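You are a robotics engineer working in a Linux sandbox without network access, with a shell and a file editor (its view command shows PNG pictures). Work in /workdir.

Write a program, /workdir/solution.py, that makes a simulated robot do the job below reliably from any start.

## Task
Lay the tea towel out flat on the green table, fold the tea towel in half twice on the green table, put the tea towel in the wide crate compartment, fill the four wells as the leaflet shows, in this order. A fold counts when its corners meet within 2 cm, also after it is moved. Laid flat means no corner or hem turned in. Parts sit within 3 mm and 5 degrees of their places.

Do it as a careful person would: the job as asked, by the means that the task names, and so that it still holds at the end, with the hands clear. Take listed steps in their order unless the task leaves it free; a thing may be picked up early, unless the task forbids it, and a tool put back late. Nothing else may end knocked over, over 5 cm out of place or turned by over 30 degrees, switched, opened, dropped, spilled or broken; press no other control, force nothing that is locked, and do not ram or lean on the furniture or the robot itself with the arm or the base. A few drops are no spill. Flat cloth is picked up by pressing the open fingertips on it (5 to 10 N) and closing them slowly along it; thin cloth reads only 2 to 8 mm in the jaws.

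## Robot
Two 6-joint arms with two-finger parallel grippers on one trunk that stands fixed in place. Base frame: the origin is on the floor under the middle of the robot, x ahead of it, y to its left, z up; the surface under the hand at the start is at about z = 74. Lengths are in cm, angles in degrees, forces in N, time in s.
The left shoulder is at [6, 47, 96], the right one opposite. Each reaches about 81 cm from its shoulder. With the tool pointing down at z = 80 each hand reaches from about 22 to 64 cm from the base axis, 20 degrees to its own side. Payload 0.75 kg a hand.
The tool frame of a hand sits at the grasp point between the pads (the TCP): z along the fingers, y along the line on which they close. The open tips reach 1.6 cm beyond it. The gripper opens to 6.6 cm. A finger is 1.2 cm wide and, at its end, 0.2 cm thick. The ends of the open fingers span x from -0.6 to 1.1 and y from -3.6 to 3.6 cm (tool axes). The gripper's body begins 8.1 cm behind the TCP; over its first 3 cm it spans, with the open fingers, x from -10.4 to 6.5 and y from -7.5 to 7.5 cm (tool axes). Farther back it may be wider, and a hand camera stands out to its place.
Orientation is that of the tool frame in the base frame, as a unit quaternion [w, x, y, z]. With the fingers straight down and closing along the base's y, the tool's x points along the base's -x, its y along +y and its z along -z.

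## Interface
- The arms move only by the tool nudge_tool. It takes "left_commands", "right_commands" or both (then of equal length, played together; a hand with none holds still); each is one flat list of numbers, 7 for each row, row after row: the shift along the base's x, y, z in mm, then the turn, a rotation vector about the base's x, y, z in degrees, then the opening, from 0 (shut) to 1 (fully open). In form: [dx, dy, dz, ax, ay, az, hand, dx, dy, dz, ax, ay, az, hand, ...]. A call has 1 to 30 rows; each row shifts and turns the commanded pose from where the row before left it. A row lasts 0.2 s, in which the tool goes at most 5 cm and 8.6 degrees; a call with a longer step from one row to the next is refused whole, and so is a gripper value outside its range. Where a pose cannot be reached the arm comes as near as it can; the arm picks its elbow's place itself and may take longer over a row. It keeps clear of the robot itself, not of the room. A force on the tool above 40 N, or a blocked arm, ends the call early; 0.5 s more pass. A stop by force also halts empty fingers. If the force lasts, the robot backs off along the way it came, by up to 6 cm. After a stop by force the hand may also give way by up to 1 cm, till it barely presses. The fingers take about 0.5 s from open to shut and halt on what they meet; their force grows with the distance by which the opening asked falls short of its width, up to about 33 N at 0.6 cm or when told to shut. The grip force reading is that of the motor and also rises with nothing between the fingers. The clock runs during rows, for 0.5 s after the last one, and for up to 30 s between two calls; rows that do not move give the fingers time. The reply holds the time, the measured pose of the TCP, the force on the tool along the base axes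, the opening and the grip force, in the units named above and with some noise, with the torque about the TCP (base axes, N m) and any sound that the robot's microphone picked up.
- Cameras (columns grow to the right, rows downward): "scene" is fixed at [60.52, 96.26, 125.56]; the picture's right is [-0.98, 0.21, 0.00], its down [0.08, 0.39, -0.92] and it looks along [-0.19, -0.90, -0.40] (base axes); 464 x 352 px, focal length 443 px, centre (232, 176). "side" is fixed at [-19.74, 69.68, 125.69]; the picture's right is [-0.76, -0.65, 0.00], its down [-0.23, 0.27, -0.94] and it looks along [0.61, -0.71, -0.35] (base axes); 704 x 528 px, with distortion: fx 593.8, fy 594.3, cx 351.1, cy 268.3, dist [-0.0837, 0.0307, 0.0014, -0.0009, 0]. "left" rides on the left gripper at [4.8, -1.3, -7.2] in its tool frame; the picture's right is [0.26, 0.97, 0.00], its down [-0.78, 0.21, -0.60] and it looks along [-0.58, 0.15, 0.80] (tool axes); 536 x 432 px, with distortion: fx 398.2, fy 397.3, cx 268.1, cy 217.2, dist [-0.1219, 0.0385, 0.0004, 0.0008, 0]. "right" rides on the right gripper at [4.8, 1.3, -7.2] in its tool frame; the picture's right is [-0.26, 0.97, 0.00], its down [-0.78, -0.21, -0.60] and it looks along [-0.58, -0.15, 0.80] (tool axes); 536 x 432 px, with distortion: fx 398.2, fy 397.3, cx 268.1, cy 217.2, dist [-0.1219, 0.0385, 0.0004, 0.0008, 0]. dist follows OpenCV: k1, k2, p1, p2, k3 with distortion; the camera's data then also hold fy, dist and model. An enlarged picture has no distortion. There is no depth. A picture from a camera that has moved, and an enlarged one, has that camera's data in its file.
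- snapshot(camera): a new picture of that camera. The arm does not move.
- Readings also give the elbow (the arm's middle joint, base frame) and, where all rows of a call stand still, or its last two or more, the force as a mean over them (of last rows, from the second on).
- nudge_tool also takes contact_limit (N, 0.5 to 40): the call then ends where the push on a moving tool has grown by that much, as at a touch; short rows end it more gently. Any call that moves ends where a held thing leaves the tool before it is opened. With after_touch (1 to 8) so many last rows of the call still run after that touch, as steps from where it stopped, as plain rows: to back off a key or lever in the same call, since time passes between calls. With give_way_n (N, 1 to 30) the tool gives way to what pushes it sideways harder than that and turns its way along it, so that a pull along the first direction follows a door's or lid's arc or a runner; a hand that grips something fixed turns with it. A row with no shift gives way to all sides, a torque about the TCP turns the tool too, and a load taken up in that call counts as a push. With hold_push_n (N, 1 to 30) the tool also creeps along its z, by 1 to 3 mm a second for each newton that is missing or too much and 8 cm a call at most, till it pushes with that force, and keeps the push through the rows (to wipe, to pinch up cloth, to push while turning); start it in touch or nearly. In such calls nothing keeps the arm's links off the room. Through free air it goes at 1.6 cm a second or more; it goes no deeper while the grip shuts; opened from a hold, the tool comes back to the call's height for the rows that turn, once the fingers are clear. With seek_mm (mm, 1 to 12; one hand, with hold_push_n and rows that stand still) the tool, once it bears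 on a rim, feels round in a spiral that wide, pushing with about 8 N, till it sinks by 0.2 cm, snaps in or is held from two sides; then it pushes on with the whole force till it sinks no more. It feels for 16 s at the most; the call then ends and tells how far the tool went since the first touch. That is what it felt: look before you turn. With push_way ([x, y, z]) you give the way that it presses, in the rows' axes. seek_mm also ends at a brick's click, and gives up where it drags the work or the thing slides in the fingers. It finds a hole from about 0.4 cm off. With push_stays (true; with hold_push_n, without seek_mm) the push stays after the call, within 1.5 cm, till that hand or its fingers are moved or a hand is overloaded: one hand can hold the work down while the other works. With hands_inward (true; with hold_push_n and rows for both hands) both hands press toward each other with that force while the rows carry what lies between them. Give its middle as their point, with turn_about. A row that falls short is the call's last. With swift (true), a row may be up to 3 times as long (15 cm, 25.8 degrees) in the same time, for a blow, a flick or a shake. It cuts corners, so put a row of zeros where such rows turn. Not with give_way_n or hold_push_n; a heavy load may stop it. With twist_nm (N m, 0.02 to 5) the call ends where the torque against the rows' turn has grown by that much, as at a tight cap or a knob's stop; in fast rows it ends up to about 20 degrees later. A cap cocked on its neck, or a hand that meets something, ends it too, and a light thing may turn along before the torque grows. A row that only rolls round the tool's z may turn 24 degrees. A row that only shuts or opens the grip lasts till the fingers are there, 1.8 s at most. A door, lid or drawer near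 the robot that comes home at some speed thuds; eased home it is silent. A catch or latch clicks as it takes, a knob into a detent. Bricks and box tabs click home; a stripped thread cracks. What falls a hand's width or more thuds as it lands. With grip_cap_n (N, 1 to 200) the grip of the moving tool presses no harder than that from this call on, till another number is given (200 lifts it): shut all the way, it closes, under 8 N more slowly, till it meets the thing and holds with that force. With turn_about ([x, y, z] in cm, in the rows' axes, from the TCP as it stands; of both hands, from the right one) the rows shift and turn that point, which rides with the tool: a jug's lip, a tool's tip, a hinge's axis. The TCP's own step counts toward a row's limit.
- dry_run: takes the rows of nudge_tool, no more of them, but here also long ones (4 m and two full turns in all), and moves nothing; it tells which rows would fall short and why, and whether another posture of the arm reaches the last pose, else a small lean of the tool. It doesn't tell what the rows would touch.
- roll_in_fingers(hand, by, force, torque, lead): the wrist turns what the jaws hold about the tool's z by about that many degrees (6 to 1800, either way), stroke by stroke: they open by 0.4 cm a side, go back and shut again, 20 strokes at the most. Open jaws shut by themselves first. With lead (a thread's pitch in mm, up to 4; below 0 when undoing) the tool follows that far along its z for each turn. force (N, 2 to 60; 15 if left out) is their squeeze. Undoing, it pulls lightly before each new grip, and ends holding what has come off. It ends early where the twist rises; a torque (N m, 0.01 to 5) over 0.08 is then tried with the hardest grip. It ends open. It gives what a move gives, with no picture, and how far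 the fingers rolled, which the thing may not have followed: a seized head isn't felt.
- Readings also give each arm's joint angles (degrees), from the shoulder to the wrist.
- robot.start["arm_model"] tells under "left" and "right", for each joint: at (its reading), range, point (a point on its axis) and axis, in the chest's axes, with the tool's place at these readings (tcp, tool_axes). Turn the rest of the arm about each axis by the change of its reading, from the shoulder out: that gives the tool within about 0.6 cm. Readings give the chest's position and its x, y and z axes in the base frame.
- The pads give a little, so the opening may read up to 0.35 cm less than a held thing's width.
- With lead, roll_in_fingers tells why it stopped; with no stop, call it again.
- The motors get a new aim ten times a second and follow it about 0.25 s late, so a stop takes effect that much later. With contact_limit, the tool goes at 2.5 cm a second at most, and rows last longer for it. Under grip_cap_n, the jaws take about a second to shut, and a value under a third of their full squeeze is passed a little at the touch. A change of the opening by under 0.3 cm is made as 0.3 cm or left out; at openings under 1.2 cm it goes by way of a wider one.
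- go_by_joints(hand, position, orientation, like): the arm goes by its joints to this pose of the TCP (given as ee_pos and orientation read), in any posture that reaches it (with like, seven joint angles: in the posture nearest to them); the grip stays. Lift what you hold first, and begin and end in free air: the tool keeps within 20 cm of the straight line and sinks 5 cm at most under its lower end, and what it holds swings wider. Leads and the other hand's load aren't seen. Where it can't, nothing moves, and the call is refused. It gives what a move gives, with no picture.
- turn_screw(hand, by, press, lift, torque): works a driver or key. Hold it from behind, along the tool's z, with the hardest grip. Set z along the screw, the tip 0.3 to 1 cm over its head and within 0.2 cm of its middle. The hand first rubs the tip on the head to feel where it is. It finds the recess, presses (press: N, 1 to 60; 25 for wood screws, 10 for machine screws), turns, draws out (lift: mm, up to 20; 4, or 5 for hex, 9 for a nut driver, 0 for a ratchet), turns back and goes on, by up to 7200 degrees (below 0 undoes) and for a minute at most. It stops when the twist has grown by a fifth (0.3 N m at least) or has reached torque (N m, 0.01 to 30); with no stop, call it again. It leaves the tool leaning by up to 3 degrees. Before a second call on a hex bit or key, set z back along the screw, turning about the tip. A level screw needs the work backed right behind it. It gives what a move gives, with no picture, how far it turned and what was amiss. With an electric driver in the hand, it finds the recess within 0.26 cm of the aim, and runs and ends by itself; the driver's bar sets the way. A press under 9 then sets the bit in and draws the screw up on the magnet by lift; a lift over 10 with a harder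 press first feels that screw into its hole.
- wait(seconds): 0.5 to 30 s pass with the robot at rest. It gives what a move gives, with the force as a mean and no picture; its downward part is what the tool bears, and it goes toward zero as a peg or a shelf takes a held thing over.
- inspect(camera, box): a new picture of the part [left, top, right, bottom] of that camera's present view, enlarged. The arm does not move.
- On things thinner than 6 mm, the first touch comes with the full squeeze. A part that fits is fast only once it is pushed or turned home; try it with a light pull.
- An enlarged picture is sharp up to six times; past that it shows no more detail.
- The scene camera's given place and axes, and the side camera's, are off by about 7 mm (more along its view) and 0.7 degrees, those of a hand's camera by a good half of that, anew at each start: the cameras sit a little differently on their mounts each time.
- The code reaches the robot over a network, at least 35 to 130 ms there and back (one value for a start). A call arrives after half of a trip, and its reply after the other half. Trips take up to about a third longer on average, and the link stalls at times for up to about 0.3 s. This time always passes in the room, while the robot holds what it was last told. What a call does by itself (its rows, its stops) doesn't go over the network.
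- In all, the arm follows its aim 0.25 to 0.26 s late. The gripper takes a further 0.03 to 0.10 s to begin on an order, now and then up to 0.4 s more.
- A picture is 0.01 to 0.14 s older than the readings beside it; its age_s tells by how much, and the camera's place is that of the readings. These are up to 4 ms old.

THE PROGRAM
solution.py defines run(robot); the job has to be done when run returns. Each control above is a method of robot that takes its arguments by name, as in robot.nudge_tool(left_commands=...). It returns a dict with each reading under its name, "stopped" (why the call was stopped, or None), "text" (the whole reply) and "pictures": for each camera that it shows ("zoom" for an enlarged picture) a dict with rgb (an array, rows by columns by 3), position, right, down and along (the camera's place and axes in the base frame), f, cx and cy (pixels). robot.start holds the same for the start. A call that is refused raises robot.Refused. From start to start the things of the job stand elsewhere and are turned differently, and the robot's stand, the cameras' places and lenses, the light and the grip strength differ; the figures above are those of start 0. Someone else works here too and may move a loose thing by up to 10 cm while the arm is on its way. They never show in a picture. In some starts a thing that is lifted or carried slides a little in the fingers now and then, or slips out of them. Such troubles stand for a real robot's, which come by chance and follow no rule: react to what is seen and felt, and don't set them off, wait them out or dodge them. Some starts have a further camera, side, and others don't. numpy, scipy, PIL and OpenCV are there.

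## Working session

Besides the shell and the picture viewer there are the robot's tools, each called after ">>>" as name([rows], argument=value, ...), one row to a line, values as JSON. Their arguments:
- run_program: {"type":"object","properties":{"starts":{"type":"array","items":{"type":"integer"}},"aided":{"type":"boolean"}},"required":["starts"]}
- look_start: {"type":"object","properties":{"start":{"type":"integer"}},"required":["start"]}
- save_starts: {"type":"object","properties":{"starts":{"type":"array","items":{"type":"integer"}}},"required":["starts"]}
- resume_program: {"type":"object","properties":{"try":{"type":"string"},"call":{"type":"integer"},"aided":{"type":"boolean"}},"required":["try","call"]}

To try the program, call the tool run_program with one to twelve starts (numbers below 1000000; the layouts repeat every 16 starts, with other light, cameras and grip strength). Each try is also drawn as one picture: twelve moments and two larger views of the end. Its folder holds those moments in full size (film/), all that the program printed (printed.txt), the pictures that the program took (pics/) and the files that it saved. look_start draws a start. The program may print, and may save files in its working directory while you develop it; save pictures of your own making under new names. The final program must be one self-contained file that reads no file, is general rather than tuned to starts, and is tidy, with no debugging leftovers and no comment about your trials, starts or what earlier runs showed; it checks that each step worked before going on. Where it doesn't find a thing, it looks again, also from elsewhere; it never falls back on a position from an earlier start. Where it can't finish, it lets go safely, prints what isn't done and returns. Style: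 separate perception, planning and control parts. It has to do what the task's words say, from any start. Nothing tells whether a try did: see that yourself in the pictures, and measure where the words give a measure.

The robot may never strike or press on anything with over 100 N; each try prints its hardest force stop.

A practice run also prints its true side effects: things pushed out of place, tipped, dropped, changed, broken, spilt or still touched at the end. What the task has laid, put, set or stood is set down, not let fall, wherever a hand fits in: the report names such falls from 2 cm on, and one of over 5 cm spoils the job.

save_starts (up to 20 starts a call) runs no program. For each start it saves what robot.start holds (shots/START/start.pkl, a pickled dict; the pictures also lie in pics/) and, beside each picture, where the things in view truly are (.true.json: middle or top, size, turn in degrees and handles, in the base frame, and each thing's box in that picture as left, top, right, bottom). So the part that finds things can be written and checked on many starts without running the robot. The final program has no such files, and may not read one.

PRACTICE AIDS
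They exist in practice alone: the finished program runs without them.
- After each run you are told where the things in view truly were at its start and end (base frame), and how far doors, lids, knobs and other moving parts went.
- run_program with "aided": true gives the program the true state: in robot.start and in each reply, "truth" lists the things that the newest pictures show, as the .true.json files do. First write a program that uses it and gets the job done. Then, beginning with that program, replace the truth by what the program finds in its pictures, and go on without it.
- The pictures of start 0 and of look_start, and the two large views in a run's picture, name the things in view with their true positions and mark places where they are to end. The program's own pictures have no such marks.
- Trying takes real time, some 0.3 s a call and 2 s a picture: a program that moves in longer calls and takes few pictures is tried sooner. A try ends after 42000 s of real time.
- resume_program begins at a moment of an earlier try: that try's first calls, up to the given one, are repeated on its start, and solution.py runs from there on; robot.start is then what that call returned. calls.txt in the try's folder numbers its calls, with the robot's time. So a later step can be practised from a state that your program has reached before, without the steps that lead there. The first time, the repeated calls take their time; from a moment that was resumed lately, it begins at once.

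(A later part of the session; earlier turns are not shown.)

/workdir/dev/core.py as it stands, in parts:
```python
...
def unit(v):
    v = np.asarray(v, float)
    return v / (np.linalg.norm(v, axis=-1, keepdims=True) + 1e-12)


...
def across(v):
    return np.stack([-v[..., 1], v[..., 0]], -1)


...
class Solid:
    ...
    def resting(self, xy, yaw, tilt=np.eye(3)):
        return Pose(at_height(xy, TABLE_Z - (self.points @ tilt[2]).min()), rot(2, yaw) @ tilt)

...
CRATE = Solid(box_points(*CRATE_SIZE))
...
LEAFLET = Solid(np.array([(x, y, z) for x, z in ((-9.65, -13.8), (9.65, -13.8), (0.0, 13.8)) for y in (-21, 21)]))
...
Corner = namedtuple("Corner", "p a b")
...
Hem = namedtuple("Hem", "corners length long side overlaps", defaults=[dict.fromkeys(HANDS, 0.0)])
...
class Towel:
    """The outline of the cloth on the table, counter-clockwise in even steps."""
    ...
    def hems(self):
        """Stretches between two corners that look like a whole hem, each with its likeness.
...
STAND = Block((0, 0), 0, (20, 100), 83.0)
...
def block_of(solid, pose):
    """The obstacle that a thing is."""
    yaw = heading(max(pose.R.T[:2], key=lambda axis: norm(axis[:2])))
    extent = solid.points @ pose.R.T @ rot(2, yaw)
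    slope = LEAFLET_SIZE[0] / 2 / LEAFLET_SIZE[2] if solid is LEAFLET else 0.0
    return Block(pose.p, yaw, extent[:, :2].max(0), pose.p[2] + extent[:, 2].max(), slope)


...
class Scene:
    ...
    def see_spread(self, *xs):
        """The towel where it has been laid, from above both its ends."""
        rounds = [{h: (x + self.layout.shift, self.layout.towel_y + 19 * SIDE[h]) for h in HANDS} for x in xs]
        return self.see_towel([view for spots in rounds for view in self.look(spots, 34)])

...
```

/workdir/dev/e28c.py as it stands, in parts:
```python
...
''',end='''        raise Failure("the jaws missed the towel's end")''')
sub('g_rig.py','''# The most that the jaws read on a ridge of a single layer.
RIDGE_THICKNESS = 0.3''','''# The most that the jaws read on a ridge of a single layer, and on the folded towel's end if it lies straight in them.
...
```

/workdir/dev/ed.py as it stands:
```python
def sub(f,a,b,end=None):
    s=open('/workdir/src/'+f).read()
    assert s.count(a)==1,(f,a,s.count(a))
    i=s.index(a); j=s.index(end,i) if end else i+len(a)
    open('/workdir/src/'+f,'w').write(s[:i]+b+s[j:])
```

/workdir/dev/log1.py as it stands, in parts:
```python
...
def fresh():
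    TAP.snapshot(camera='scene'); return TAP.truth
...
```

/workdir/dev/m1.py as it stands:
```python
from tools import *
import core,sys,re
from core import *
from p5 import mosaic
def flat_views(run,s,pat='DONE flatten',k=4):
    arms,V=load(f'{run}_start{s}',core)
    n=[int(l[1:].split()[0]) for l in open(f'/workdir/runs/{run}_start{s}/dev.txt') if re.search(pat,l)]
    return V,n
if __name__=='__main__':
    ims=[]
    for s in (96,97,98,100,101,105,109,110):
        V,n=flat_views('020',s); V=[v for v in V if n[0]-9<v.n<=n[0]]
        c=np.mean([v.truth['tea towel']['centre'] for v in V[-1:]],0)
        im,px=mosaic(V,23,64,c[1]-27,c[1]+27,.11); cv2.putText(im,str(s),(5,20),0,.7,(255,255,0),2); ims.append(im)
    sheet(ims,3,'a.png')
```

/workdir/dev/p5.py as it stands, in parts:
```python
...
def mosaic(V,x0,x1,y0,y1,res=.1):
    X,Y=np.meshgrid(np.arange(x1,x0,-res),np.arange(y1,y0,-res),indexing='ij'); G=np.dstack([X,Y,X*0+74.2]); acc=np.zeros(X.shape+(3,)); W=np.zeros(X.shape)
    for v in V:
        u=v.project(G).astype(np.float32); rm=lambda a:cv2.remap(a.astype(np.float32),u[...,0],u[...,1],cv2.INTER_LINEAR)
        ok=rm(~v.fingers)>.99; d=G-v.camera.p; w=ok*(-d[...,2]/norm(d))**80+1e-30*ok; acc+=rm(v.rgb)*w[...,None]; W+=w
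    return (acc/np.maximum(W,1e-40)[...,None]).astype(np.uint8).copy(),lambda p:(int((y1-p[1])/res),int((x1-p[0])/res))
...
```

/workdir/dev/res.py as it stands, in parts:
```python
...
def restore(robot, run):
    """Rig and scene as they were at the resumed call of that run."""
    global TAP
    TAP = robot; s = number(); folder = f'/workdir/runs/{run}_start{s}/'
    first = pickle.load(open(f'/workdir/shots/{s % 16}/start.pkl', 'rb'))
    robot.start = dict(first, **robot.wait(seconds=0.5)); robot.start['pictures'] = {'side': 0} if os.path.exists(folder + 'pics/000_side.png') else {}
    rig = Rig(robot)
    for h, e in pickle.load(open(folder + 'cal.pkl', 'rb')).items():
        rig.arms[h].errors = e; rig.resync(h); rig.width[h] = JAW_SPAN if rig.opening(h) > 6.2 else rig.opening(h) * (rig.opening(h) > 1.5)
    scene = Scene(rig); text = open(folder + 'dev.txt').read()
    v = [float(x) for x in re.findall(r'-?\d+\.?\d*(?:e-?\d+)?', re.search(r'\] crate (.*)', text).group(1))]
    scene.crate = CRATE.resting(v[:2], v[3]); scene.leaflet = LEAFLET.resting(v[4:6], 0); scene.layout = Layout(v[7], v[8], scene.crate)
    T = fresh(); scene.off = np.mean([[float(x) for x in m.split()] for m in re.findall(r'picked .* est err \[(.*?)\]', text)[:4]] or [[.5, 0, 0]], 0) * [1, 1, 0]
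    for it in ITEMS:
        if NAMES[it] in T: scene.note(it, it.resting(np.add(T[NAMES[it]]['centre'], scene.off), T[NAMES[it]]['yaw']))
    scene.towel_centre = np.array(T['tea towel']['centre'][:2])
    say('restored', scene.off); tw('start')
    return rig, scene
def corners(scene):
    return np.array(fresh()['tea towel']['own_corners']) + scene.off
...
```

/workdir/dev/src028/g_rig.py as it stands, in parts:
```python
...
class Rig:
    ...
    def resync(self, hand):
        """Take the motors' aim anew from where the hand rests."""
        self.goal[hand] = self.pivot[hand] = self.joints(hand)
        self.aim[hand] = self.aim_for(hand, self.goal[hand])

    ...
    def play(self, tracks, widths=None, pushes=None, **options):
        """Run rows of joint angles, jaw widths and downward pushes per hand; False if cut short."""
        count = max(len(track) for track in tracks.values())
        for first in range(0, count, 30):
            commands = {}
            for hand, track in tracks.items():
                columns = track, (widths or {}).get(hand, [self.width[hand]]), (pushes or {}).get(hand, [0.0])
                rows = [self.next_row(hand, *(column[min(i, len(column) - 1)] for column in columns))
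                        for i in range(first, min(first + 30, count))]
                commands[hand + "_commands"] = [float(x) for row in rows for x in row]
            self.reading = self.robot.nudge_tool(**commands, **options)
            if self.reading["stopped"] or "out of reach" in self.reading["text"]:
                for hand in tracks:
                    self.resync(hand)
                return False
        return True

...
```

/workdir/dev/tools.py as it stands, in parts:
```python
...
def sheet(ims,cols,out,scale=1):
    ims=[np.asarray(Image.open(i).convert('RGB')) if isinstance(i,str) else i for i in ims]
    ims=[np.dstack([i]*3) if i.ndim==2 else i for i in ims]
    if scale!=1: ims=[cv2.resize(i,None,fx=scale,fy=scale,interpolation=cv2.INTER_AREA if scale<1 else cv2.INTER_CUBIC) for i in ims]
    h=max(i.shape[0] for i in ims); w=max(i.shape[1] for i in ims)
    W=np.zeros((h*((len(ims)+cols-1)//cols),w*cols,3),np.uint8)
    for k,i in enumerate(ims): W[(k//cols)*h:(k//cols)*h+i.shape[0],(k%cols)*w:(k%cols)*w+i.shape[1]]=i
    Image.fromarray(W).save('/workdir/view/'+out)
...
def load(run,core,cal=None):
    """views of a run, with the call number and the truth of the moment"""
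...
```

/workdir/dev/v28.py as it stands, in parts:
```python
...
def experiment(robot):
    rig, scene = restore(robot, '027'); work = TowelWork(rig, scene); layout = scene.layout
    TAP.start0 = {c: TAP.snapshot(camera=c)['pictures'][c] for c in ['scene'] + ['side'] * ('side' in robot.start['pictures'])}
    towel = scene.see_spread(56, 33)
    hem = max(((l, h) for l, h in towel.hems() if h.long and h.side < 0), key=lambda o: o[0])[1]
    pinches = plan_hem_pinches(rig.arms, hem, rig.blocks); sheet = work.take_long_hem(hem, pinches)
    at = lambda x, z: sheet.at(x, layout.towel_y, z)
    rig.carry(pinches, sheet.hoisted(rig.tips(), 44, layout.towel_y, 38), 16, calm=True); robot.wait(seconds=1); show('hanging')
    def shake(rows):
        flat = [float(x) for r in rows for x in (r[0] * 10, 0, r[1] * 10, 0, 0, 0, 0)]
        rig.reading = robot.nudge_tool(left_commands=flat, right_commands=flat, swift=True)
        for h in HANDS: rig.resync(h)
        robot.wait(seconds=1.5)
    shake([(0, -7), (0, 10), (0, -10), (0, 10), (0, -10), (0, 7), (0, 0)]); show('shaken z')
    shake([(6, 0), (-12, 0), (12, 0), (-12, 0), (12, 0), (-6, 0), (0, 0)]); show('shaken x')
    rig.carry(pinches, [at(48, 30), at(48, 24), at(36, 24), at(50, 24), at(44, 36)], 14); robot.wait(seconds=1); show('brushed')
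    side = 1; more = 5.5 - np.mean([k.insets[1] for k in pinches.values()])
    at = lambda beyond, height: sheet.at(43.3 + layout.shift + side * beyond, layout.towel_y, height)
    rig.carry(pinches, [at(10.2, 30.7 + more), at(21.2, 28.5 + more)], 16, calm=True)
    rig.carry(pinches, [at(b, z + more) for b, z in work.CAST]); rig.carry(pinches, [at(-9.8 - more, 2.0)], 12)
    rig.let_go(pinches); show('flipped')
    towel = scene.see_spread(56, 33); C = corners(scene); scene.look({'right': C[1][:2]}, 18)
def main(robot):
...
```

View /workdir/runs/028_start176/film.png

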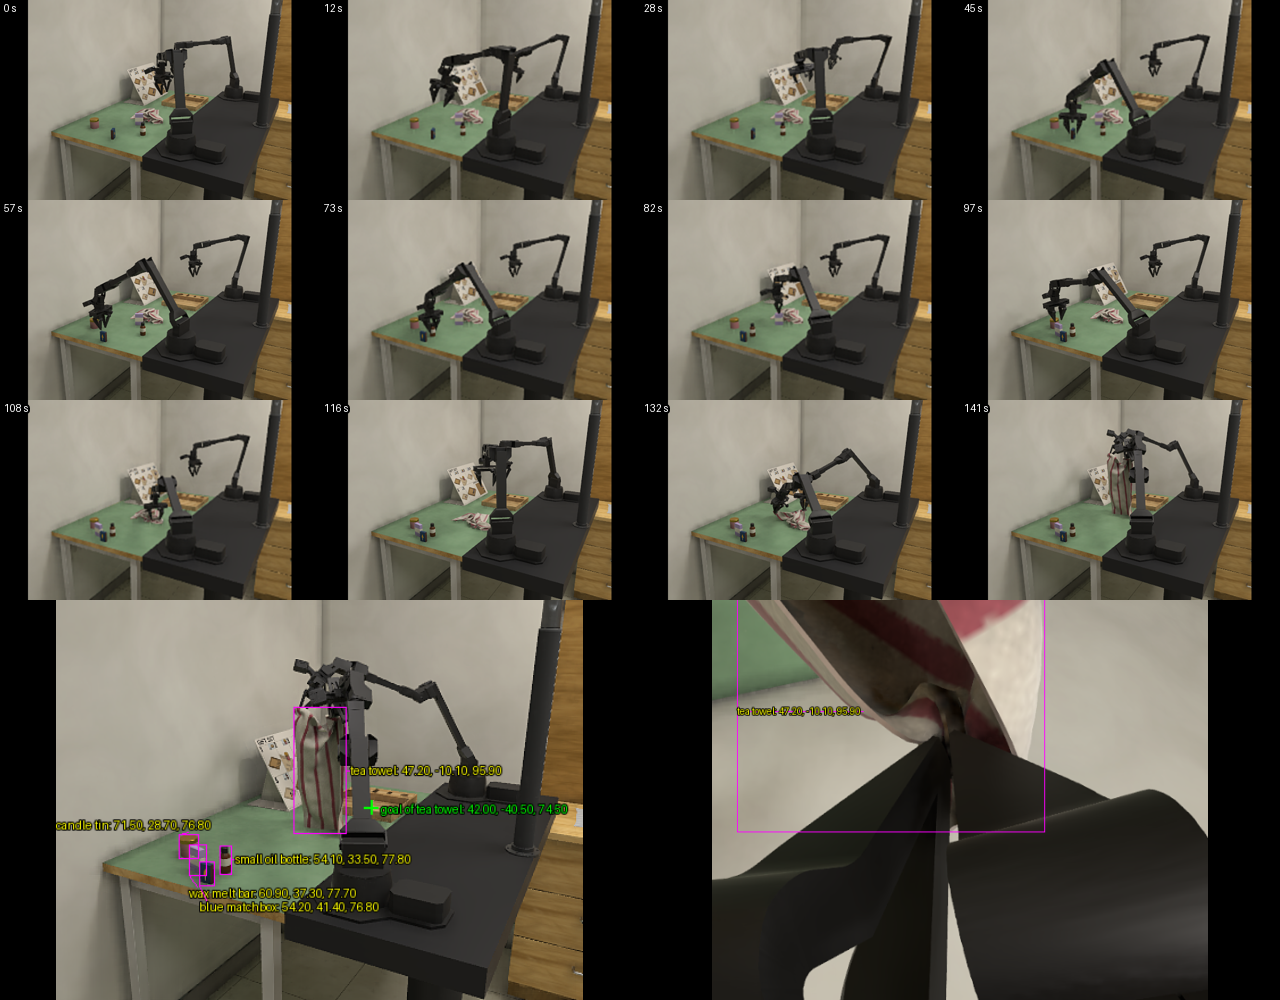

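```bash
cd /workdir/dev; cat > st1.py <<'EOF'
"""after a stop: measured minus commanded some calls later, if the command restarts from the measured pose (M) or runs on (C)"""
import glob,pickle,sys,numpy as np
from scipy.spatial.transform import Rotation as Ro
np.set_printoptions(precision=1,suppress=True,linewidth=200,sign=' ',floatmode='fixed')
for d in sorted(x for r in sys.argv[1:] for x in glob.glob(f'/workdir/runs/{r}_start*')):
    T=open(d+'/dev.txt').read()
    if 'NOTE nudge' not in T: continue
    L=[(n,kw,{k:v for k,v in r.items() if k!='pictures'}) for n,kw,r in pickle.load(open(d+'/log.pkl','rb')) if n in('start','nudge_tool')]
    for h in ('left','right'):
        step=lambda kw:np.array(kw.get(h+'_commands',[0]*7)).reshape(-1,7)[:,:3].sum(0)/10
        odd=lambda r:r.get('stopped') or 'out of reach' in r['text']
        for i,(n,kw,r) in enumerate(L):
            if i and odd(r) and h+'_commands' in kw:
                kind='reach'+('*' if h+' hand out' in r['text'] else '') if not r['stopped'] else 'force' if 'force' in r['stopped'] else 'left'
                M=np.array(r[h+'_ee_pos']); out=[]
                for j in range(i+1,min(i+40,len(L))):
                    if odd(L[j][2]): break
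                    M=M+step(L[j][1]); p=np.array(L[j][2][h+'_ee_pos'])
                    if p[2]>88 and h+'_commands' in L[j][1]: out.append(p-M)
                base=[]; 
                if not any(odd(x[2]) for x in L[1:i]):
                    A=np.array(L[0][2][h+'_ee_pos'])
                    for j in range(1,i):
                        A=A+step(L[j][1]); p=np.array(L[j][2][h+'_ee_pos'])
                        if p[2]>88 and h+'_commands' in L[j][1]: base.append(p-A)
                if out: print(d[-12:],h[0],kind,len(out),'M',np.median(out,0),'before',np.median(base,0) if base else '')
EOF
python3 st1.py 026 027 028 | head -60
```

```text
026_start144 r left 10 M [ 0.3  0.6 -0.1] before [-0.1 -0.1 -0.1]
026_start145 l left 7 M [ 0.2 -0.6 -0.2] before [ 0.1  0.0 -0.6]
026_start145 l left 10 M [ 0.1 -0.3 -0.6] before 
026_start145 r left 7 M [ 0.1  0.3 -0.7] before [-0.1 -0.1 -0.2]
026_start145 r left 12 M [ 0.3  0.4 -0.6] before 
026_start146 l reach 9 M [ 0.5  0.2 -0.6] before 
026_start146 l reach 8 M [ 0.2  0.4 -0.9] before 
026_start146 l reach 9 M [-0.0  0.4 -0.7] before 
026_start146 r reach* 9 M [-0.1  0.0 -1.5] before 
026_start146 r reach* 8 M [ 0.2  0.2 -1.0] before 
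026_start146 r reach* 10 M [ 0.4  0.1 -0.7] before 
026_start147 l left 8 M [ 0.3 -0.2 -0.6] before [-0.1  0.1 -0.1]
026_start147 r left 8 M [ 0.2  0.3 -0.8] before [-0.1 -0.0 -0.3]
026_start148 l left 2 M [ 0.1 -0.1 -0.2] before [ 0.1 -0.0 -0.2]
026_start148 l left 1 M [ 0.6 -0.3  0.3] before 
026_start148 l reach 7 M [-0.4  0.3  0.9] before 
026_start148 r left 3 M [ 0.2  0.0  0.3] before [-0.2 -0.1  0.1]
026_start148 r reach* 7 M [-0.2 -0.6  0.6] before 
026_start149 l reach 9 M [ 0.2  0.2 -0.6] before [ 0.1 -0.1 -0.3]
026_start149 l reach 6 M [-0.1  0.3 -0.9] before 
026_start149 r reach* 9 M [ 0.1  0.1 -1.0] before [-0.0 -0.0  0.0]
026_start149 r reach* 6 M [ 0.3 -0.0 -0.8] before 
026_start150 l left 7 M [ 0.5 -0.4 -0.5] before [ 0.1  0.1 -0.4]
026_start150 l left 10 M [ 0.3 -0.3 -0.3] before 
026_start150 l left 5 M [ 0.3 -0.3 -0.1] before 
026_start150 l left 5 M [ 0.4 -0.4 -0.5] before 
026_start150 r left 8 M [ 0.7  0.4  0.4] before [-0.1 -0.0  0.1]
026_start150 r left 11 M [ 0.4  0.3 -0.6] before 
026_start150 r left 5 M [ 0.3  0.6 -0.1] before 
026_start150 r left 5 M [ 0.2  0.6 -0.7] before 
026_start151 l left 10 M [ 0.5 -0.2  0.3] before [ 0.0  0.1 -0.2]
026_start151 l left 9 M [ 0.4 -0.2 -0.3] before 
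026_start151 r left 9 M [ 0.6  0.4  0.2] before [-0.1 -0.1 -0.1]
026_start151 r left 9 M [ 0.4  0.3 -0.1] before 
026_start153 l left 10 M [ 0.3 -0.2 -0.2] before [ 0.2  0.2 -0.1]
026_start153 l left 10 M [ 0.3 -0.3 -0.2] before 
026_start153 r left 10 M [ 0.3  0.6 -0.3] before [ 0.1  0.0  0.0]
026_start153 r left 10 M [ 0.4  0.6 -0.4] before 
026_start154 r left 10 M [ 0.2  0.6 -0.3] before [ 0.0  0.0 -0.0]
026_start157 l left 4 M [ 0.3 -0.5 -0.3] before [ 0.0 -0.2 -0.1]
026_start157 l reach* 4 M [ 1.0  0.7 -0.7] before 
026_start157 l reach* 10 M [ 1.0  0.7 -0.5] before 
026_start157 l reach* 8 M [ 0.7  0.5 -0.9] before 
026_start157 r left 6 M [ 0.3  0.4 -0.3] before [ 0.1  0.0 -0.1]
026_start157 r reach 5 M [ 0.9 -0.4  0.1] before 
026_start157 r reach 9 M [ 0.8 -0.8 -0.3] before 
026_start157 r reach 8 M [ 0.8 -0.4 -0.4] before 
026_start158 l left 9 M [ 0.3 -0.4  0.1] before 
026_start158 l left 10 M [ 0.4 -0.5 -0.3] before 
026_start158 l left 5 M [ 0.1 -0.5 -0.7] before 
026_start158 r left 6 M [ 0.4  0.5 -0.1] before [ 0.1  0.0 -0.1]
026_start158 r left 10 M [ 0.6  0.2 -0.1] before 
026_start158 r left 10 M [ 0.3  0.4 -0.4] before 
026_start158 r left 5 M [ 0.2  0.2 -0.6] before 
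027_start162 l left 10 M [ 0.5 -0.1 -0.0] before [ 0.0 -0.1 -0.3]
027_start162 r left 11 M [ 0.6  0.6  0.1] before [ 0.0 -0.0 -0.1]
027_start162 r left 5 M [ 0.2  0.6  0.6] before 
027_start166 l left 4 M [ 0.7 -0.1  0.7] before [ 0.3  0.3 -0.4]
027_start166 r left 4 M [ 0.8  0.2  0.3] before [ 0.3 -0.0 -0.1]
027_start168 l left 1 M [ 1.5 -0.2 -0.1] before [ 0.1  0.0 -0.2]
```

```bash
cd /workdir/runs; sed -n '/STAGE fill_well matchbox/,$p' 028_start178/dev.txt | grep -E "held shift|wells|hover|picked" | cut -c1-130 | head -42; grep -n "def fit_held" -A28 ../src/c_things.py; grep -n "Item(" ../src/c_things.py | cut -c1-200
```

```text
[414 587s 2726r] picked matchbox [53.9, 47.4, 76.8] yaw 180.0 tilt 0 est err [-0.09 -0.56  0.  ] dyaw -0 up 1
[422 600s 2755r] wells [ 40.18 -33.87  75.84] 2.146197104346459 share 0.74
[430 613s 2780r] picked matchbox [32.0, -0.4, 76.8] yaw 120.0 tilt 2 est err [ 0.01 -0.08  0.  ] dyaw 0 up 1
[433 618s 2794r] held shift [ 0.08 -0.05 -0.22] [0.  1.4 0. ]
[439 622s 2808r] hover matchbox [37.4, -44.5, 81.4] yaw 92.0 tilt 2 
[442 626s 2822r] held shift [ 0.05 -0.11 -0.13] [ 0. -1.  0.]
[448 630s 2836r] hover matchbox [37.4, -44.6, 81.3] yaw 92.0 tilt 1 
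[451 633s 2849r] held shift [ 0.2  -0.13 -0.04] [-0.  -7.5 -0. ]
[457 638s 2866r] hover matchbox [37.4, -44.5, 81.2] yaw 91.0 tilt 1 
[460 641s 2879r] held shift [ 0.05 -0.15  0.25] [ 0.  -8.6  0. ]
[466 645s 2893r] hover matchbox [38.0, -44.3, 81.3] yaw 92.0 tilt 2 
[469 649s 2905r] held shift [ 0.09 -0.18  0.28] [-0.  -7.7  0. ]
[473 651s 2913r] hover matchbox [37.6, -44.0, 81.3] yaw 93.0 tilt 2 
[476 654s 2924r] held shift [ 0.02 -0.11  0.46] [-0.  -8.1 -0. ]
[481 658s 2936r] hover matchbox [37.4, -44.7, 81.3] yaw 92.0 tilt 2 
[495 682s 2994r] wells [ 40.22 -33.83  75.78] 2.0678227033904313 share 0.84
[503 694s 3018r] picked matchbox [32.5, -1.6, 76.9] yaw 118.0 tilt 1 est err [ 0.13 -0.11 -0.1 ] dyaw 0 up 1
[506 699s 3032r] held shift [ 0.19 -0.09  0.03] [ 0.  -0.3  0. ]
[512 703s 3045r] hover matchbox [37.6, -44.5, 81.5] yaw 92.0 tilt 1 
[515 707s 3054r] held shift [ 0.18 -0.04  0.1 ] [ 0.  -0.9 -0. ]
[521 711s 3066r] hover matchbox [37.0, -44.4, 81.2] yaw 92.0 tilt 1 
[524 714s 3076r] held shift [0.42 0.07 0.14] [ 0.   1.2 -0. ]
[530 719s 3089r] hover matchbox [37.4, -44.6, 81.6] yaw 92.0 tilt 3 
[533 722s 3099r] held shift [0.45 0.09 0.22] [-0.   1.8 -0. ]
[539 726s 3111r] hover matchbox [37.6, -44.6, 81.7] yaw 93.0 tilt 3 
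[542 730s 3122r] held shift [ 0.27 -0.09  0.58] [-0.  -5.1 -0. ]
[548 734s 3135r] hover matchbox [37.8, -43.9, 81.4] yaw 92.0 tilt 1 
[551 737s 3145r] held shift [ 0.03 -0.11  0.79] [-0.   4.9  0. ]
[557 742s 3158r] hover matchbox [37.5, -44.7, 81.3] yaw 93.0 tilt 1 
[570 765s 3208r] wells [ 40.05 -33.72  75.77] 1.612986791343314 share 0.87
[577 776s 3231r] picked matchbox [32.1, -1.4, 76.8] yaw 118.0 tilt 2 est err [ 0.1  -0.09  0.  ] dyaw -1 up 1
[580 781s 3245r] held shift [ 0.21 -0.05 -0.17] [-0.   1.4 -0. ]
[586 786s 3257r] hover matchbox [37.2, -44.3, 81.5] yaw 92.0 tilt 2 
[589 789s 3266r] held shift [ 0.28 -0.11  0.06] [ 0. -7.  0.]
[595 793s 3280r] hover matchbox [36.9, -44.2, 81.1] yaw 91.0 tilt 0 
[598 796s 3289r] held shift [ 0.23 -0.09  0.15] [ 0.  -6.8  0. ]
[604 801s 3301r] hover matchbox [37.2, -44.1, 81.3] yaw 91.0 tilt 1 
[607 804s 3310r] held shift [ 0.2  -0.11  0.21] [-0.  -6.3  0. ]
[611 807s 3317r] hover matchbox [37.6, -44.2, 81.3] yaw 92.0 tilt 1 
[614 810s 3326r] held shift [ 0.24 -0.09  0.34] [ 0.  -6.6  0. ]
[619 813s 3336r] hover matchbox [37.3, -43.8, 81.3] yaw 91.0 tilt 1 
[622 816s 3345r] held shift [ 0.24 -0.13  0.53] [ 0.  -6.6  0. ]
128:    def fit_held(self, view, pose, tool):
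129-        """The pose in the fingers of the camera's own hand that puts the outline on the picture's edges."""
130-        (points, normals), pivot = self.contour(view, pose), tip_of(tool)
131-
132-        def moved(x):
133-            turn = turn_matrix(tool.R[:, 1] * x[3])
134-            return Pose(pivot + turn @ (pose.p - pivot) + tool.R @ x[:3], turn @ pose.R)
135-
136-        best, spread = np.zeros(4), np.array([0.6, 0.2, 0.7, 7.0])
137-        steps = np.array(list(itertools.product(*(np.linspace(-1, 1, count) for count in (7, 3, 5, 5)))))
138-        for share, gap in ((1, 4), (0.45, 2.5), (0.2, 1.5), (0.1, 1)):
139-            options = best + steps * spread * share
140-            contrasts = view.contrast(np.array([p + points @ R.T for p, R in map(moved, options)]), normals * gap)
141-            best = options[np.argmax(contrasts - 0.02 * norm(options / spread) ** 2)]
142-        return moved(best)
143-
144-    def stands_at(self, view, pose):
145-        """Whether the outline of the item's upper part fits the picture's edges best at this pose, and has its colour."""
146-        points, normals = self.contour(view, pose)
147-        upper = points[:, 2] > WELL_DEPTH + 0.6 - self.size[2] / 2
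148-        shifts = at_height(list(itertools.product(np.arange(-2.1, 2.2, 0.15), repeat=2)), 0.0)
149-        contrasts = view.contrast(pose.p + shifts[:, None] + points[upper] @ pose.R.T, normals[upper] * 2.5)
150-        return norm(shifts[contrasts.argmax()]) < 0.7 and self.coloured([view], pose)[0] > 100
151-
152-    def top_first(self, views, pose):
153-        """The pose, turned end for end if the gold lid is seen at its foot."""
154-        if self.colour != "gold":
155-            return pose
156-        lid = Solid(self.points[self.points[:, 2] > 0], self.points[self.points[:, 2] > 0] * [1, 1, 0.5])
104:class Item(Solid):
205:    Item("candle tin", "gold", (9.6, -10.55), 1.9, ring_points((2.69, -2.8), (2.75, 2.8))),
206:    Item("wax melt bar", "lilac", (2.55, -10.55), 2.6, box_points(5.0, 1.8, 7.5)),
207:    Item("matchbox", "blue", (-3.5, -10.55), 1.8, box_points(3.6, 1.5, 5.6)),
208:    Item("oil bottle", "amber", (-9.75, -10.55), 3.9, ring_points((1.6, -3.8), (1.6, 1.0), (0.9, 1.9)),
```

```bash
cd /workdir/runs; cut -c1-220 029_start161/dev.txt | head -12; grep -E "seen|hem |is open" 028_start189/dev.txt | cut -c1-200 | grep -vE "^\S+ \S+ \S+ seen" | head -30
```

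```text
[2 380s 2063r] restored [-0.07 -0.06 -0.  ]
[3 380s 2064r] start open 0.99 top 74.7 [[59.4, -25.4, 74.1], [31.4, -22.4, 74.3], [28.3, 20.0, 74.7], [59.7, 20.2, 74.1]]
[17 397s 2123r] seen [[28.3, -35.6], [60.6, -35.4], [59.9, 20.1], [28.3, 20.1]] L [55.44 55.66] W [32.22 31.57] rag 10.5 area 1455
[19 397s 2128r] is open 0.99 top 74.7 [[59.4, -25.4, 74.1], [31.4, -22.4, 74.3], [28.3, 20.0, 74.7], [59.7, 20.2, 74.1]]
[19 397s 2128r] Traceback (most recent call last):
  File "solution.py", line 2308, in practice
    main(tap)
    ~~~~^^^^^
  File "solution.py", line 2476, in main
    if robot.start['t'] > 1: return experiment(robot)
                                    ~~~~~~~~~~^^^^^^^
  File "solution.py", line 2455, in experiment
[91 115s 413r] is open 0.29 top 81.0 [[42.2, -5.7, 74.1], [50.3, -7.8, 74.1], [63.3, -6.8, 74.2], [51.3, -31.2, 74.2]]
[91 115s 413r] hem short 1 [array([63.1 , -7.02]), array([ 51.17, -31.05])] 30.5 pull [-7.96 24.  ]
[102 132s 550r] is open 0.34 top 79.4 [[33.6, 16.9, 74.1], [42.2, 16.0, 74.1], [60.9, 9.2, 74.1], [38.5, -9.4, 74.2]]
[102 132s 550r] hem short 1 [array([60.45,  9.14]), array([38.23, -9.27])] 31.5 pull [ 0. 10.]
[167 240s 1473r] is open 0.8 top 76.0 [[51.3, -28.9, 74.1], [28.1, -19.0, 74.1], [27.8, 19.6, 74.4], [50.7, 14.1, 74.1]]
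[167 240s 1473r] hem long -1 [array([53.  , 15.73]), array([ 50.77, -28.79])] 45.75 pull [0. 3.]
[213 305s 1967r] is open 0.95 top 75.7 [[60.8, -26.1, 74.1], [29.8, -21.9, 74.1], [34.2, 22.4, 74.4], [58.6, 18.7, 74.2]]
[213 305s 1967r] hem long 1 [array([34.03, 22.27]), array([ 29.54, -21.92])] 44.75 pull [0.41 0.  ]
[246 346s 2230r] is open 0.99 top 75.2 [[58.5, -26.0, 74.1], [27.3, -25.5, 74.1], [27.5, 20.1, 74.3], [54.3, 15.7, 74.2]]
[246 346s 2230r] hem long 1 [array([27.43, 20.1 ]), array([ 26.99, -25.46])] 45.75 pull [0. 0.]
[280 393s 2462r] is open 1.0 top 75.2 [[58.8, -26.1, 74.1], [27.5, -25.8, 74.1], [27.7, 19.9, 74.3], [54.6, 15.7, 74.2]]
[280 393s 2462r] hem long 1 [array([27.55, 19.85]), array([ 27.25, -25.75])] 45.75 pull [0. 0.]
[311 437s 2692r] is open 1.0 top 75.2 [[58.7, -26.6, 74.1], [27.4, -26.1, 74.1], [27.8, 19.6, 74.1], [54.8, 15.3, 74.2]]
[311 437s 2692r] hem long 1 [array([27.66, 19.58]), array([ 27.14, -26.11])] 45.75 pull [0. 0.]
[342 482s 2953r] is open 0.98 top 75.2 [[59.3, -26.5, 74.1], [28.0, -25.7, 74.1], [27.7, 19.1, 74.2], [54.6, 15.5, 74.2]]
[342 482s 2953r] hem long 1 [array([27.47, 19.01]), array([ 27.85, -25.77])] 45.0 pull [0. 0.]
[375 529s 3198r] is open 1.0 top 75.2 [[59.0, -25.7, 74.1], [27.7, -25.7, 74.1], [27.5, 20.0, 74.3], [54.5, 16.1, 74.2]]
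[375 529s 3198r] hem long 1 [array([27.28, 19.86]), array([ 27.54, -25.64])] 45.5 pull [0. 0.]
[406 573s 3412r] is open 1.0 top 75.2 [[58.8, -26.3, 74.1], [27.5, -26.0, 74.1], [27.6, 19.8, 74.3], [54.5, 15.6, 74.2]]
[406 573s 3412r] hem long 1 [array([27.41, 19.66]), array([ 27.41, -26.07])] 45.75 pull [0. 0.]
[437 618s 3675r] is open 1.0 top 75.2 [[58.9, -26.0, 74.1], [27.5, -25.7, 74.1], [27.6, 20.0, 74.3], [54.5, 15.9, 74.2]]
[437 618s 3675r] hem long 1 [array([27.34, 19.89]), array([ 27.29, -25.67])] 45.75 pull [0. 0.]
[471 665s 3902r] is open 1.0 top 75.2 [[58.6, -26.1, 74.1], [27.3, -25.6, 74.1], [27.6, 20.1, 74.2], [54.4, 15.7, 74.2]]
```

```bash
cd /workdir/dev; cat k6.py | head -24; cat > q1.py <<'EOF'
from m1 import *
import shutil,os
if not os.path.exists('/workdir/runs/029_start161/cal.pkl'): shutil.copy('/workdir/runs/027_start161/cal.pkl','/workdir/runs/029_start161/')
print(open('/workdir/dev/tools.py').read()[-900:])
EOF
python3 q1.py
```

```text
"""k6.py RUN halfwidth start n0 n1 ...: fixed camera pictures, cropped tight on the towel"""
from tools import *
import sys
run=sys.argv[1]; A=sys.argv[4:]; hw=float(sys.argv[2]); cams=sys.argv[3].split(','); ims=[]
for s,a,b in zip(A[::3],A[1::3],A[2::3]):
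    L=pickle.load(open(glob.glob(f'/workdir/runs/{run}_start{s}*/log.pkl')[0],'rb'))
    for i in range(int(a),min(int(b)+1,len(L))):
        n,kw,r=L[i]
        if n=='snapshot' and kw['camera'] in cams:
            p=r['pictures'][kw['camera']]; im=np.array(p['rgb'])
            T=[t for t in r['truth'] if t['name']=='tea towel']
            if not T: continue
            T=T[0]; u=proj(p,T['centre']); w=p['f']*hw/np.linalg.norm(np.array(T['centre'])-p['position'])
            M=np.array([[160/w,0,160-u[0]*160/w],[0,160/w,160-u[1]*160/w]]); im=cv2.warpAffine(im,M,(320,320),flags=cv2.INTER_CUBIC)
            for k,c in enumerate(T['own_corners']):
                q=M@np.r_[proj(p,c),1]; cv2.circle(im,(int(q[0]),int(q[1])),2,[(255,0,0),(0,160,0),(0,0,255),(255,0,255)][k],-1)
            cv2.putText(im,f'{s} {i} {kw["camera"]}',(5,20),0,.6,(255,255,0),2); ims.append(im)
sheet(ims,5,'a.png'); print(len(ims))
art(s%16)
    arms={h:core.Arm(h,st) for h in core.HANDS}
    f=f'/workdir/runs/{run}/cal.pkl'
    if not os.path.exists(f): f=f'/workdir/runs/005_start{s}/cal.pkl'
    for h,e in (cal or pickle.load(open(f,'rb'))).items(): arms[h].errors=e
    out=[]; last=L[0][2]; T={}
    for i,(n,kw,r) in enumerate(L):
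        if 'left_ee_pos' in r: last=r
        T=dict(T,**{t['name']:t for t in r.get('truth',[])})
        if n=='snapshot' and kw['camera'] in core.HANDS:
            h=kw['camera']; v=core.View(r['pictures'][h],arms[h],np.array(last[h+'_joint angles'])[core.Arm.JOINTS],last[h+'_opening']); v.n=i; v.truth=T; out.append(v)
    return arms,out
def rect(v,z,x0,x1,y0,y1,res=.2):
    X,Y=np.meshgrid(np.arange(x1,x0,-res),np.arange(y1,y0,-res),indexing='ij')
    u=v.project(np.dstack([X,Y,np.full_like(X,z)])).astype(np.float32)
    return cv2.remap(v.rgb,u[...,0],u[...,1],cv2.INTER_LINEAR)
```

```bash
cd /workdir/dev; cat > q1.py <<'EOF'
from m1 import *
ims=[]
arms,V=load('029_start161',core)
for v in V[:4]: ims.append(cv2.resize(v.rgb,(400,322)))
T=Towel(V[:4],np.array([22,-50]),np.array([78,38]),[STAND,block_of(CRATE,CRATE.resting((42,-49),0))])
im,px=mosaic(V[:4],20,68,-42,26,.17)
for p in T.points[::2]: cv2.circle(im,tuple(int(x) for x in px(p)),1,(0,0,255),-1)
ims.append(cv2.resize(im,(400,322)))
arms,V=load('028_start189',core)
for n0 in (246,311,375,437,471):
    W=[v for v in V if n0-9<v.n<=n0]; im,px=mosaic(W,48,62,9,23,.04); ims.append(cv2.resize(im,(400,322)))
sheet(ims,5,'a.png')
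EOF
python3 q1.py; grep "\] crate" ../runs/027_start161/dev.txt | cut -c1-200
```

```text
[30 30s 110r] crate [ 41.7 -49.1  75.8] -0.7012710924937191 leaflet [ 70.53 -44.62  87.8 ] edges 20.1 40.79999999999856
```

View /workdir/view/a.png

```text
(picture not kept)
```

```bash
cd /workdir/dev; python3 - <<'EOF'
s=open('res.py').read()
s=s.replace("    T = fresh(); scene.off","    T = fresh(); scene.leaflet = LEAFLET.resting(v[4:6], T['leaflet']['yaw'] + 90) if 'leaflet' in T else scene.leaflet; scene.off")
open('res.py','w').write(s)
s=open('v28.py').read()
s=s.replace("""    hem = max(((l, h) for l, h in towel.hems() if h.long and h.side < 0), key=lambda o: o[0])[1]
""","""    C = corners(scene)[:, :2]; u = unit(C[3] - C[0])
    hem = Hem({'left': Corner(C[3], -u, across(u)), 'right': Corner(C[0], u, across(u))}, 45.2, True, -1)
""").replace("    towel = scene.see_spread(56, 33)\n    C = corners","    C = corners")
open('v28.py','w').write(s)
from ed import sub
sub('g_rig.py','''                for hand in tracks:
                    self.resync(hand)
                return False''','''                for hand in tracks:
                    self.push[hand] = 0.0
                    self.resync(hand)
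                return False''')
EOF
./build.sh dev/devkit.py dev/log1.py dev/res.py dev/v28.py dev/last.py; sed -n '/^def experiment/,/^def main/p' v28.py | head -8 | cut -c1-170
```

```text
def experiment(robot):
    rig, scene = restore(robot, '027'); work = TowelWork(rig, scene); layout = scene.layout
    TAP.start0 = {c: TAP.snapshot(camera=c)['pictures'][c] for c in ['scene'] + ['side'] * ('side' in robot.start['pictures'])}
    C = corners(scene)[:, :2]; u = unit(C[3] - C[0])
    hem = Hem({'left': Corner(C[3], -u, across(u)), 'right': Corner(C[0], u, across(u))}, 45.2, True, -1)
    pinches = plan_hem_pinches(rig.arms, hem, rig.blocks); sheet = work.take_long_hem(hem, pinches)
    at = lambda x, z: sheet.at(x, layout.towel_y, z)
    rig.carry(pinches, sheet.hoisted(rig.tips(), 44, layout.towel_y, 38), 16, calm=True); robot.wait(seconds=1); show('hanging')
```

>>> resume_program(try="027_start161", call=266, aided=true)

```text
start 161: the program ran to its end; ended at 441 s after 58 calls; force stops 0; side effects: none; picture: runs/030_start161/film.png
truly, at the start (base frame, cm): tea towel middle [45.1, -7.5, 75.8], its own corners [[36.3, -1.5, 74.1], [44.1, -1.3, 74.1], [51.6, 3.2, 74.1], [53.2, -23.7, 74.2]], 29% lying open; green table top [55.0, -19.0, 74.0], turned 90.0 degrees; wide crate compartment top [42.0, -45.5, 74.5], turned -90.0 degrees; candle tin middle [57.5, 0.9, 76.8], turned 67.0 degrees; wax melt bar middle [54.2, 16.2, 77.7], turned 75.0 degrees; blue matchbox middle [39.7, 16.7, 76.8], turned -89.0 degrees; small oil bottle middle [34.3, 24.8, 77.8], turned -76.0 degrees; gift crate middle [42.0, -49.0, 75.8], turned -90.0 degrees
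truly, at the end (base frame, cm): tea towel middle [44.5, -3.4, 74.1], its own corners [[34.3, -25.9, 75.5], [57.4, -24.4, 76.1], [59.9, 19.4, 74.1], [35.0, 19.3, 74.7]], 90% lying open; green table top [55.0, -19.0, 74.0], turned 90.0 degrees; wide crate compartment top [42.0, -45.5, 74.5], turned -90.0 degrees; candle tin middle [64.2, 25.2, 76.8], turned 61.0 degrees; wax melt bar middle [53.9, 28.6, 77.7], turned 150.0 degrees; blue matchbox middle [60.4, 32.6, 76.8], turned 1.0 degrees; small oil bottle middle [54.2, 36.7, 77.8], turned -48.0 degrees; leaflet middle [71.3, -44.9, 87.3], turned -81.0 degrees; gift crate middle [42.0, -49.0, 75.8], turned -90.0 degrees
```

```bash
cd /workdir/runs; grep -E "open|FAIL|NOTE|Trace" 030_start161/dev.txt | cut -c1-190; cd ../dev; cat > z1.py <<'EOF'
"""z1.py run_dir: all enlarged pictures and the last hand picture"""
from tools import *
import sys
L=pickle.load(open(f'/workdir/runs/{sys.argv[1]}/log.pkl','rb')); ims=[]
for i,(n,kw,r) in enumerate(L):
    if n=='inspect':
        im=cv2.resize(np.array(r['pictures']['zoom']['rgb']),(300,300)); cv2.putText(im,f"{i} {kw['camera']}",(5,20),0,.6,(255,255,0),2); ims.append(im)
H=[(i,r['pictures'][kw['camera']]['rgb']) for i,(n,kw,r) in enumerate(L) if n=='snapshot' and kw['camera'] in('left','right')]
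for i,im in H[-int(sys.argv[2]):]:
    im=cv2.resize(np.array(im)[:,52:484],(300,300)); cv2.putText(im,f"{i}",(5,20),0,.6,(255,255,0),2); ims.append(im)
sheet(ims,6,'a.png')
EOF
python3 z1.py 030_start161 2
```

```text
[3 380s 1926r] start open 0.99 top 74.7 [[59.4, -25.4, 74.1], [31.4, -22.4, 74.3], [28.3, 20.0, 74.7], [59.7, 20.2, 74.1]]
[18 396s 1991r] pinched open 0.87 top 78.5 [[58.2, -25.4, 75.7], [33.5, -22.5, 74.3], [30.6, 20.0, 74.7], [57.5, 20.1, 75.4]]
[21 402s 2031r] hanging open 0.08 top 113.4 [[45.2, -25.3, 110.6], [45.3, -23.2, 87.3], [43.6, 19.6, 84.7], [44.6, 19.8, 110.3]]
[26 410s 2075r] shaken z open 0.08 top 114.2 [[44.8, -25.4, 111.4], [44.9, -23.3, 88.1], [42.9, 19.5, 85.4], [44.1, 20.0, 110.9]]
[29 411s 2086r] NOTE nudge_tool ['left hand out of reach, approached as far as the arm can: row 1 (row 1: the arm is stretched; short by 2.8 cm and 0.0 degrees)', 'right hand out of reach, a
[31 413s 2100r] shaken x open 0.09 top 114.0 [[48.2, -25.3, 111.2], [49.3, -23.1, 88.0], [47.0, 19.6, 85.5], [47.5, 19.8, 111.0]]
[36 420s 2142r] brushed open 0.08 top 110.7 [[45.8, -25.7, 107.9], [46.5, -24.2, 84.3], [44.3, 19.4, 82.1], [45.0, 19.7, 107.6]]
[42 428s 2187r] held open 0.87 top 76.8 [[35.3, -26.0, 74.3], [57.4, -24.5, 76.1], [59.9, 19.4, 74.1], [34.8, 19.6, 74.4]]
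[45 431s 2209r] flipped open 0.9 top 76.1 [[34.3, -25.9, 75.5], [57.4, -24.4, 76.1], [59.9, 19.4, 74.1], [35.0, 19.3, 74.7]]
[55 437s 2231r] is open 0.9 top 76.1 [[34.3, -25.9, 75.5], [57.4, -24.4, 76.1], [59.9, 19.4, 74.1], [35.0, 19.3, 74.7]]
```

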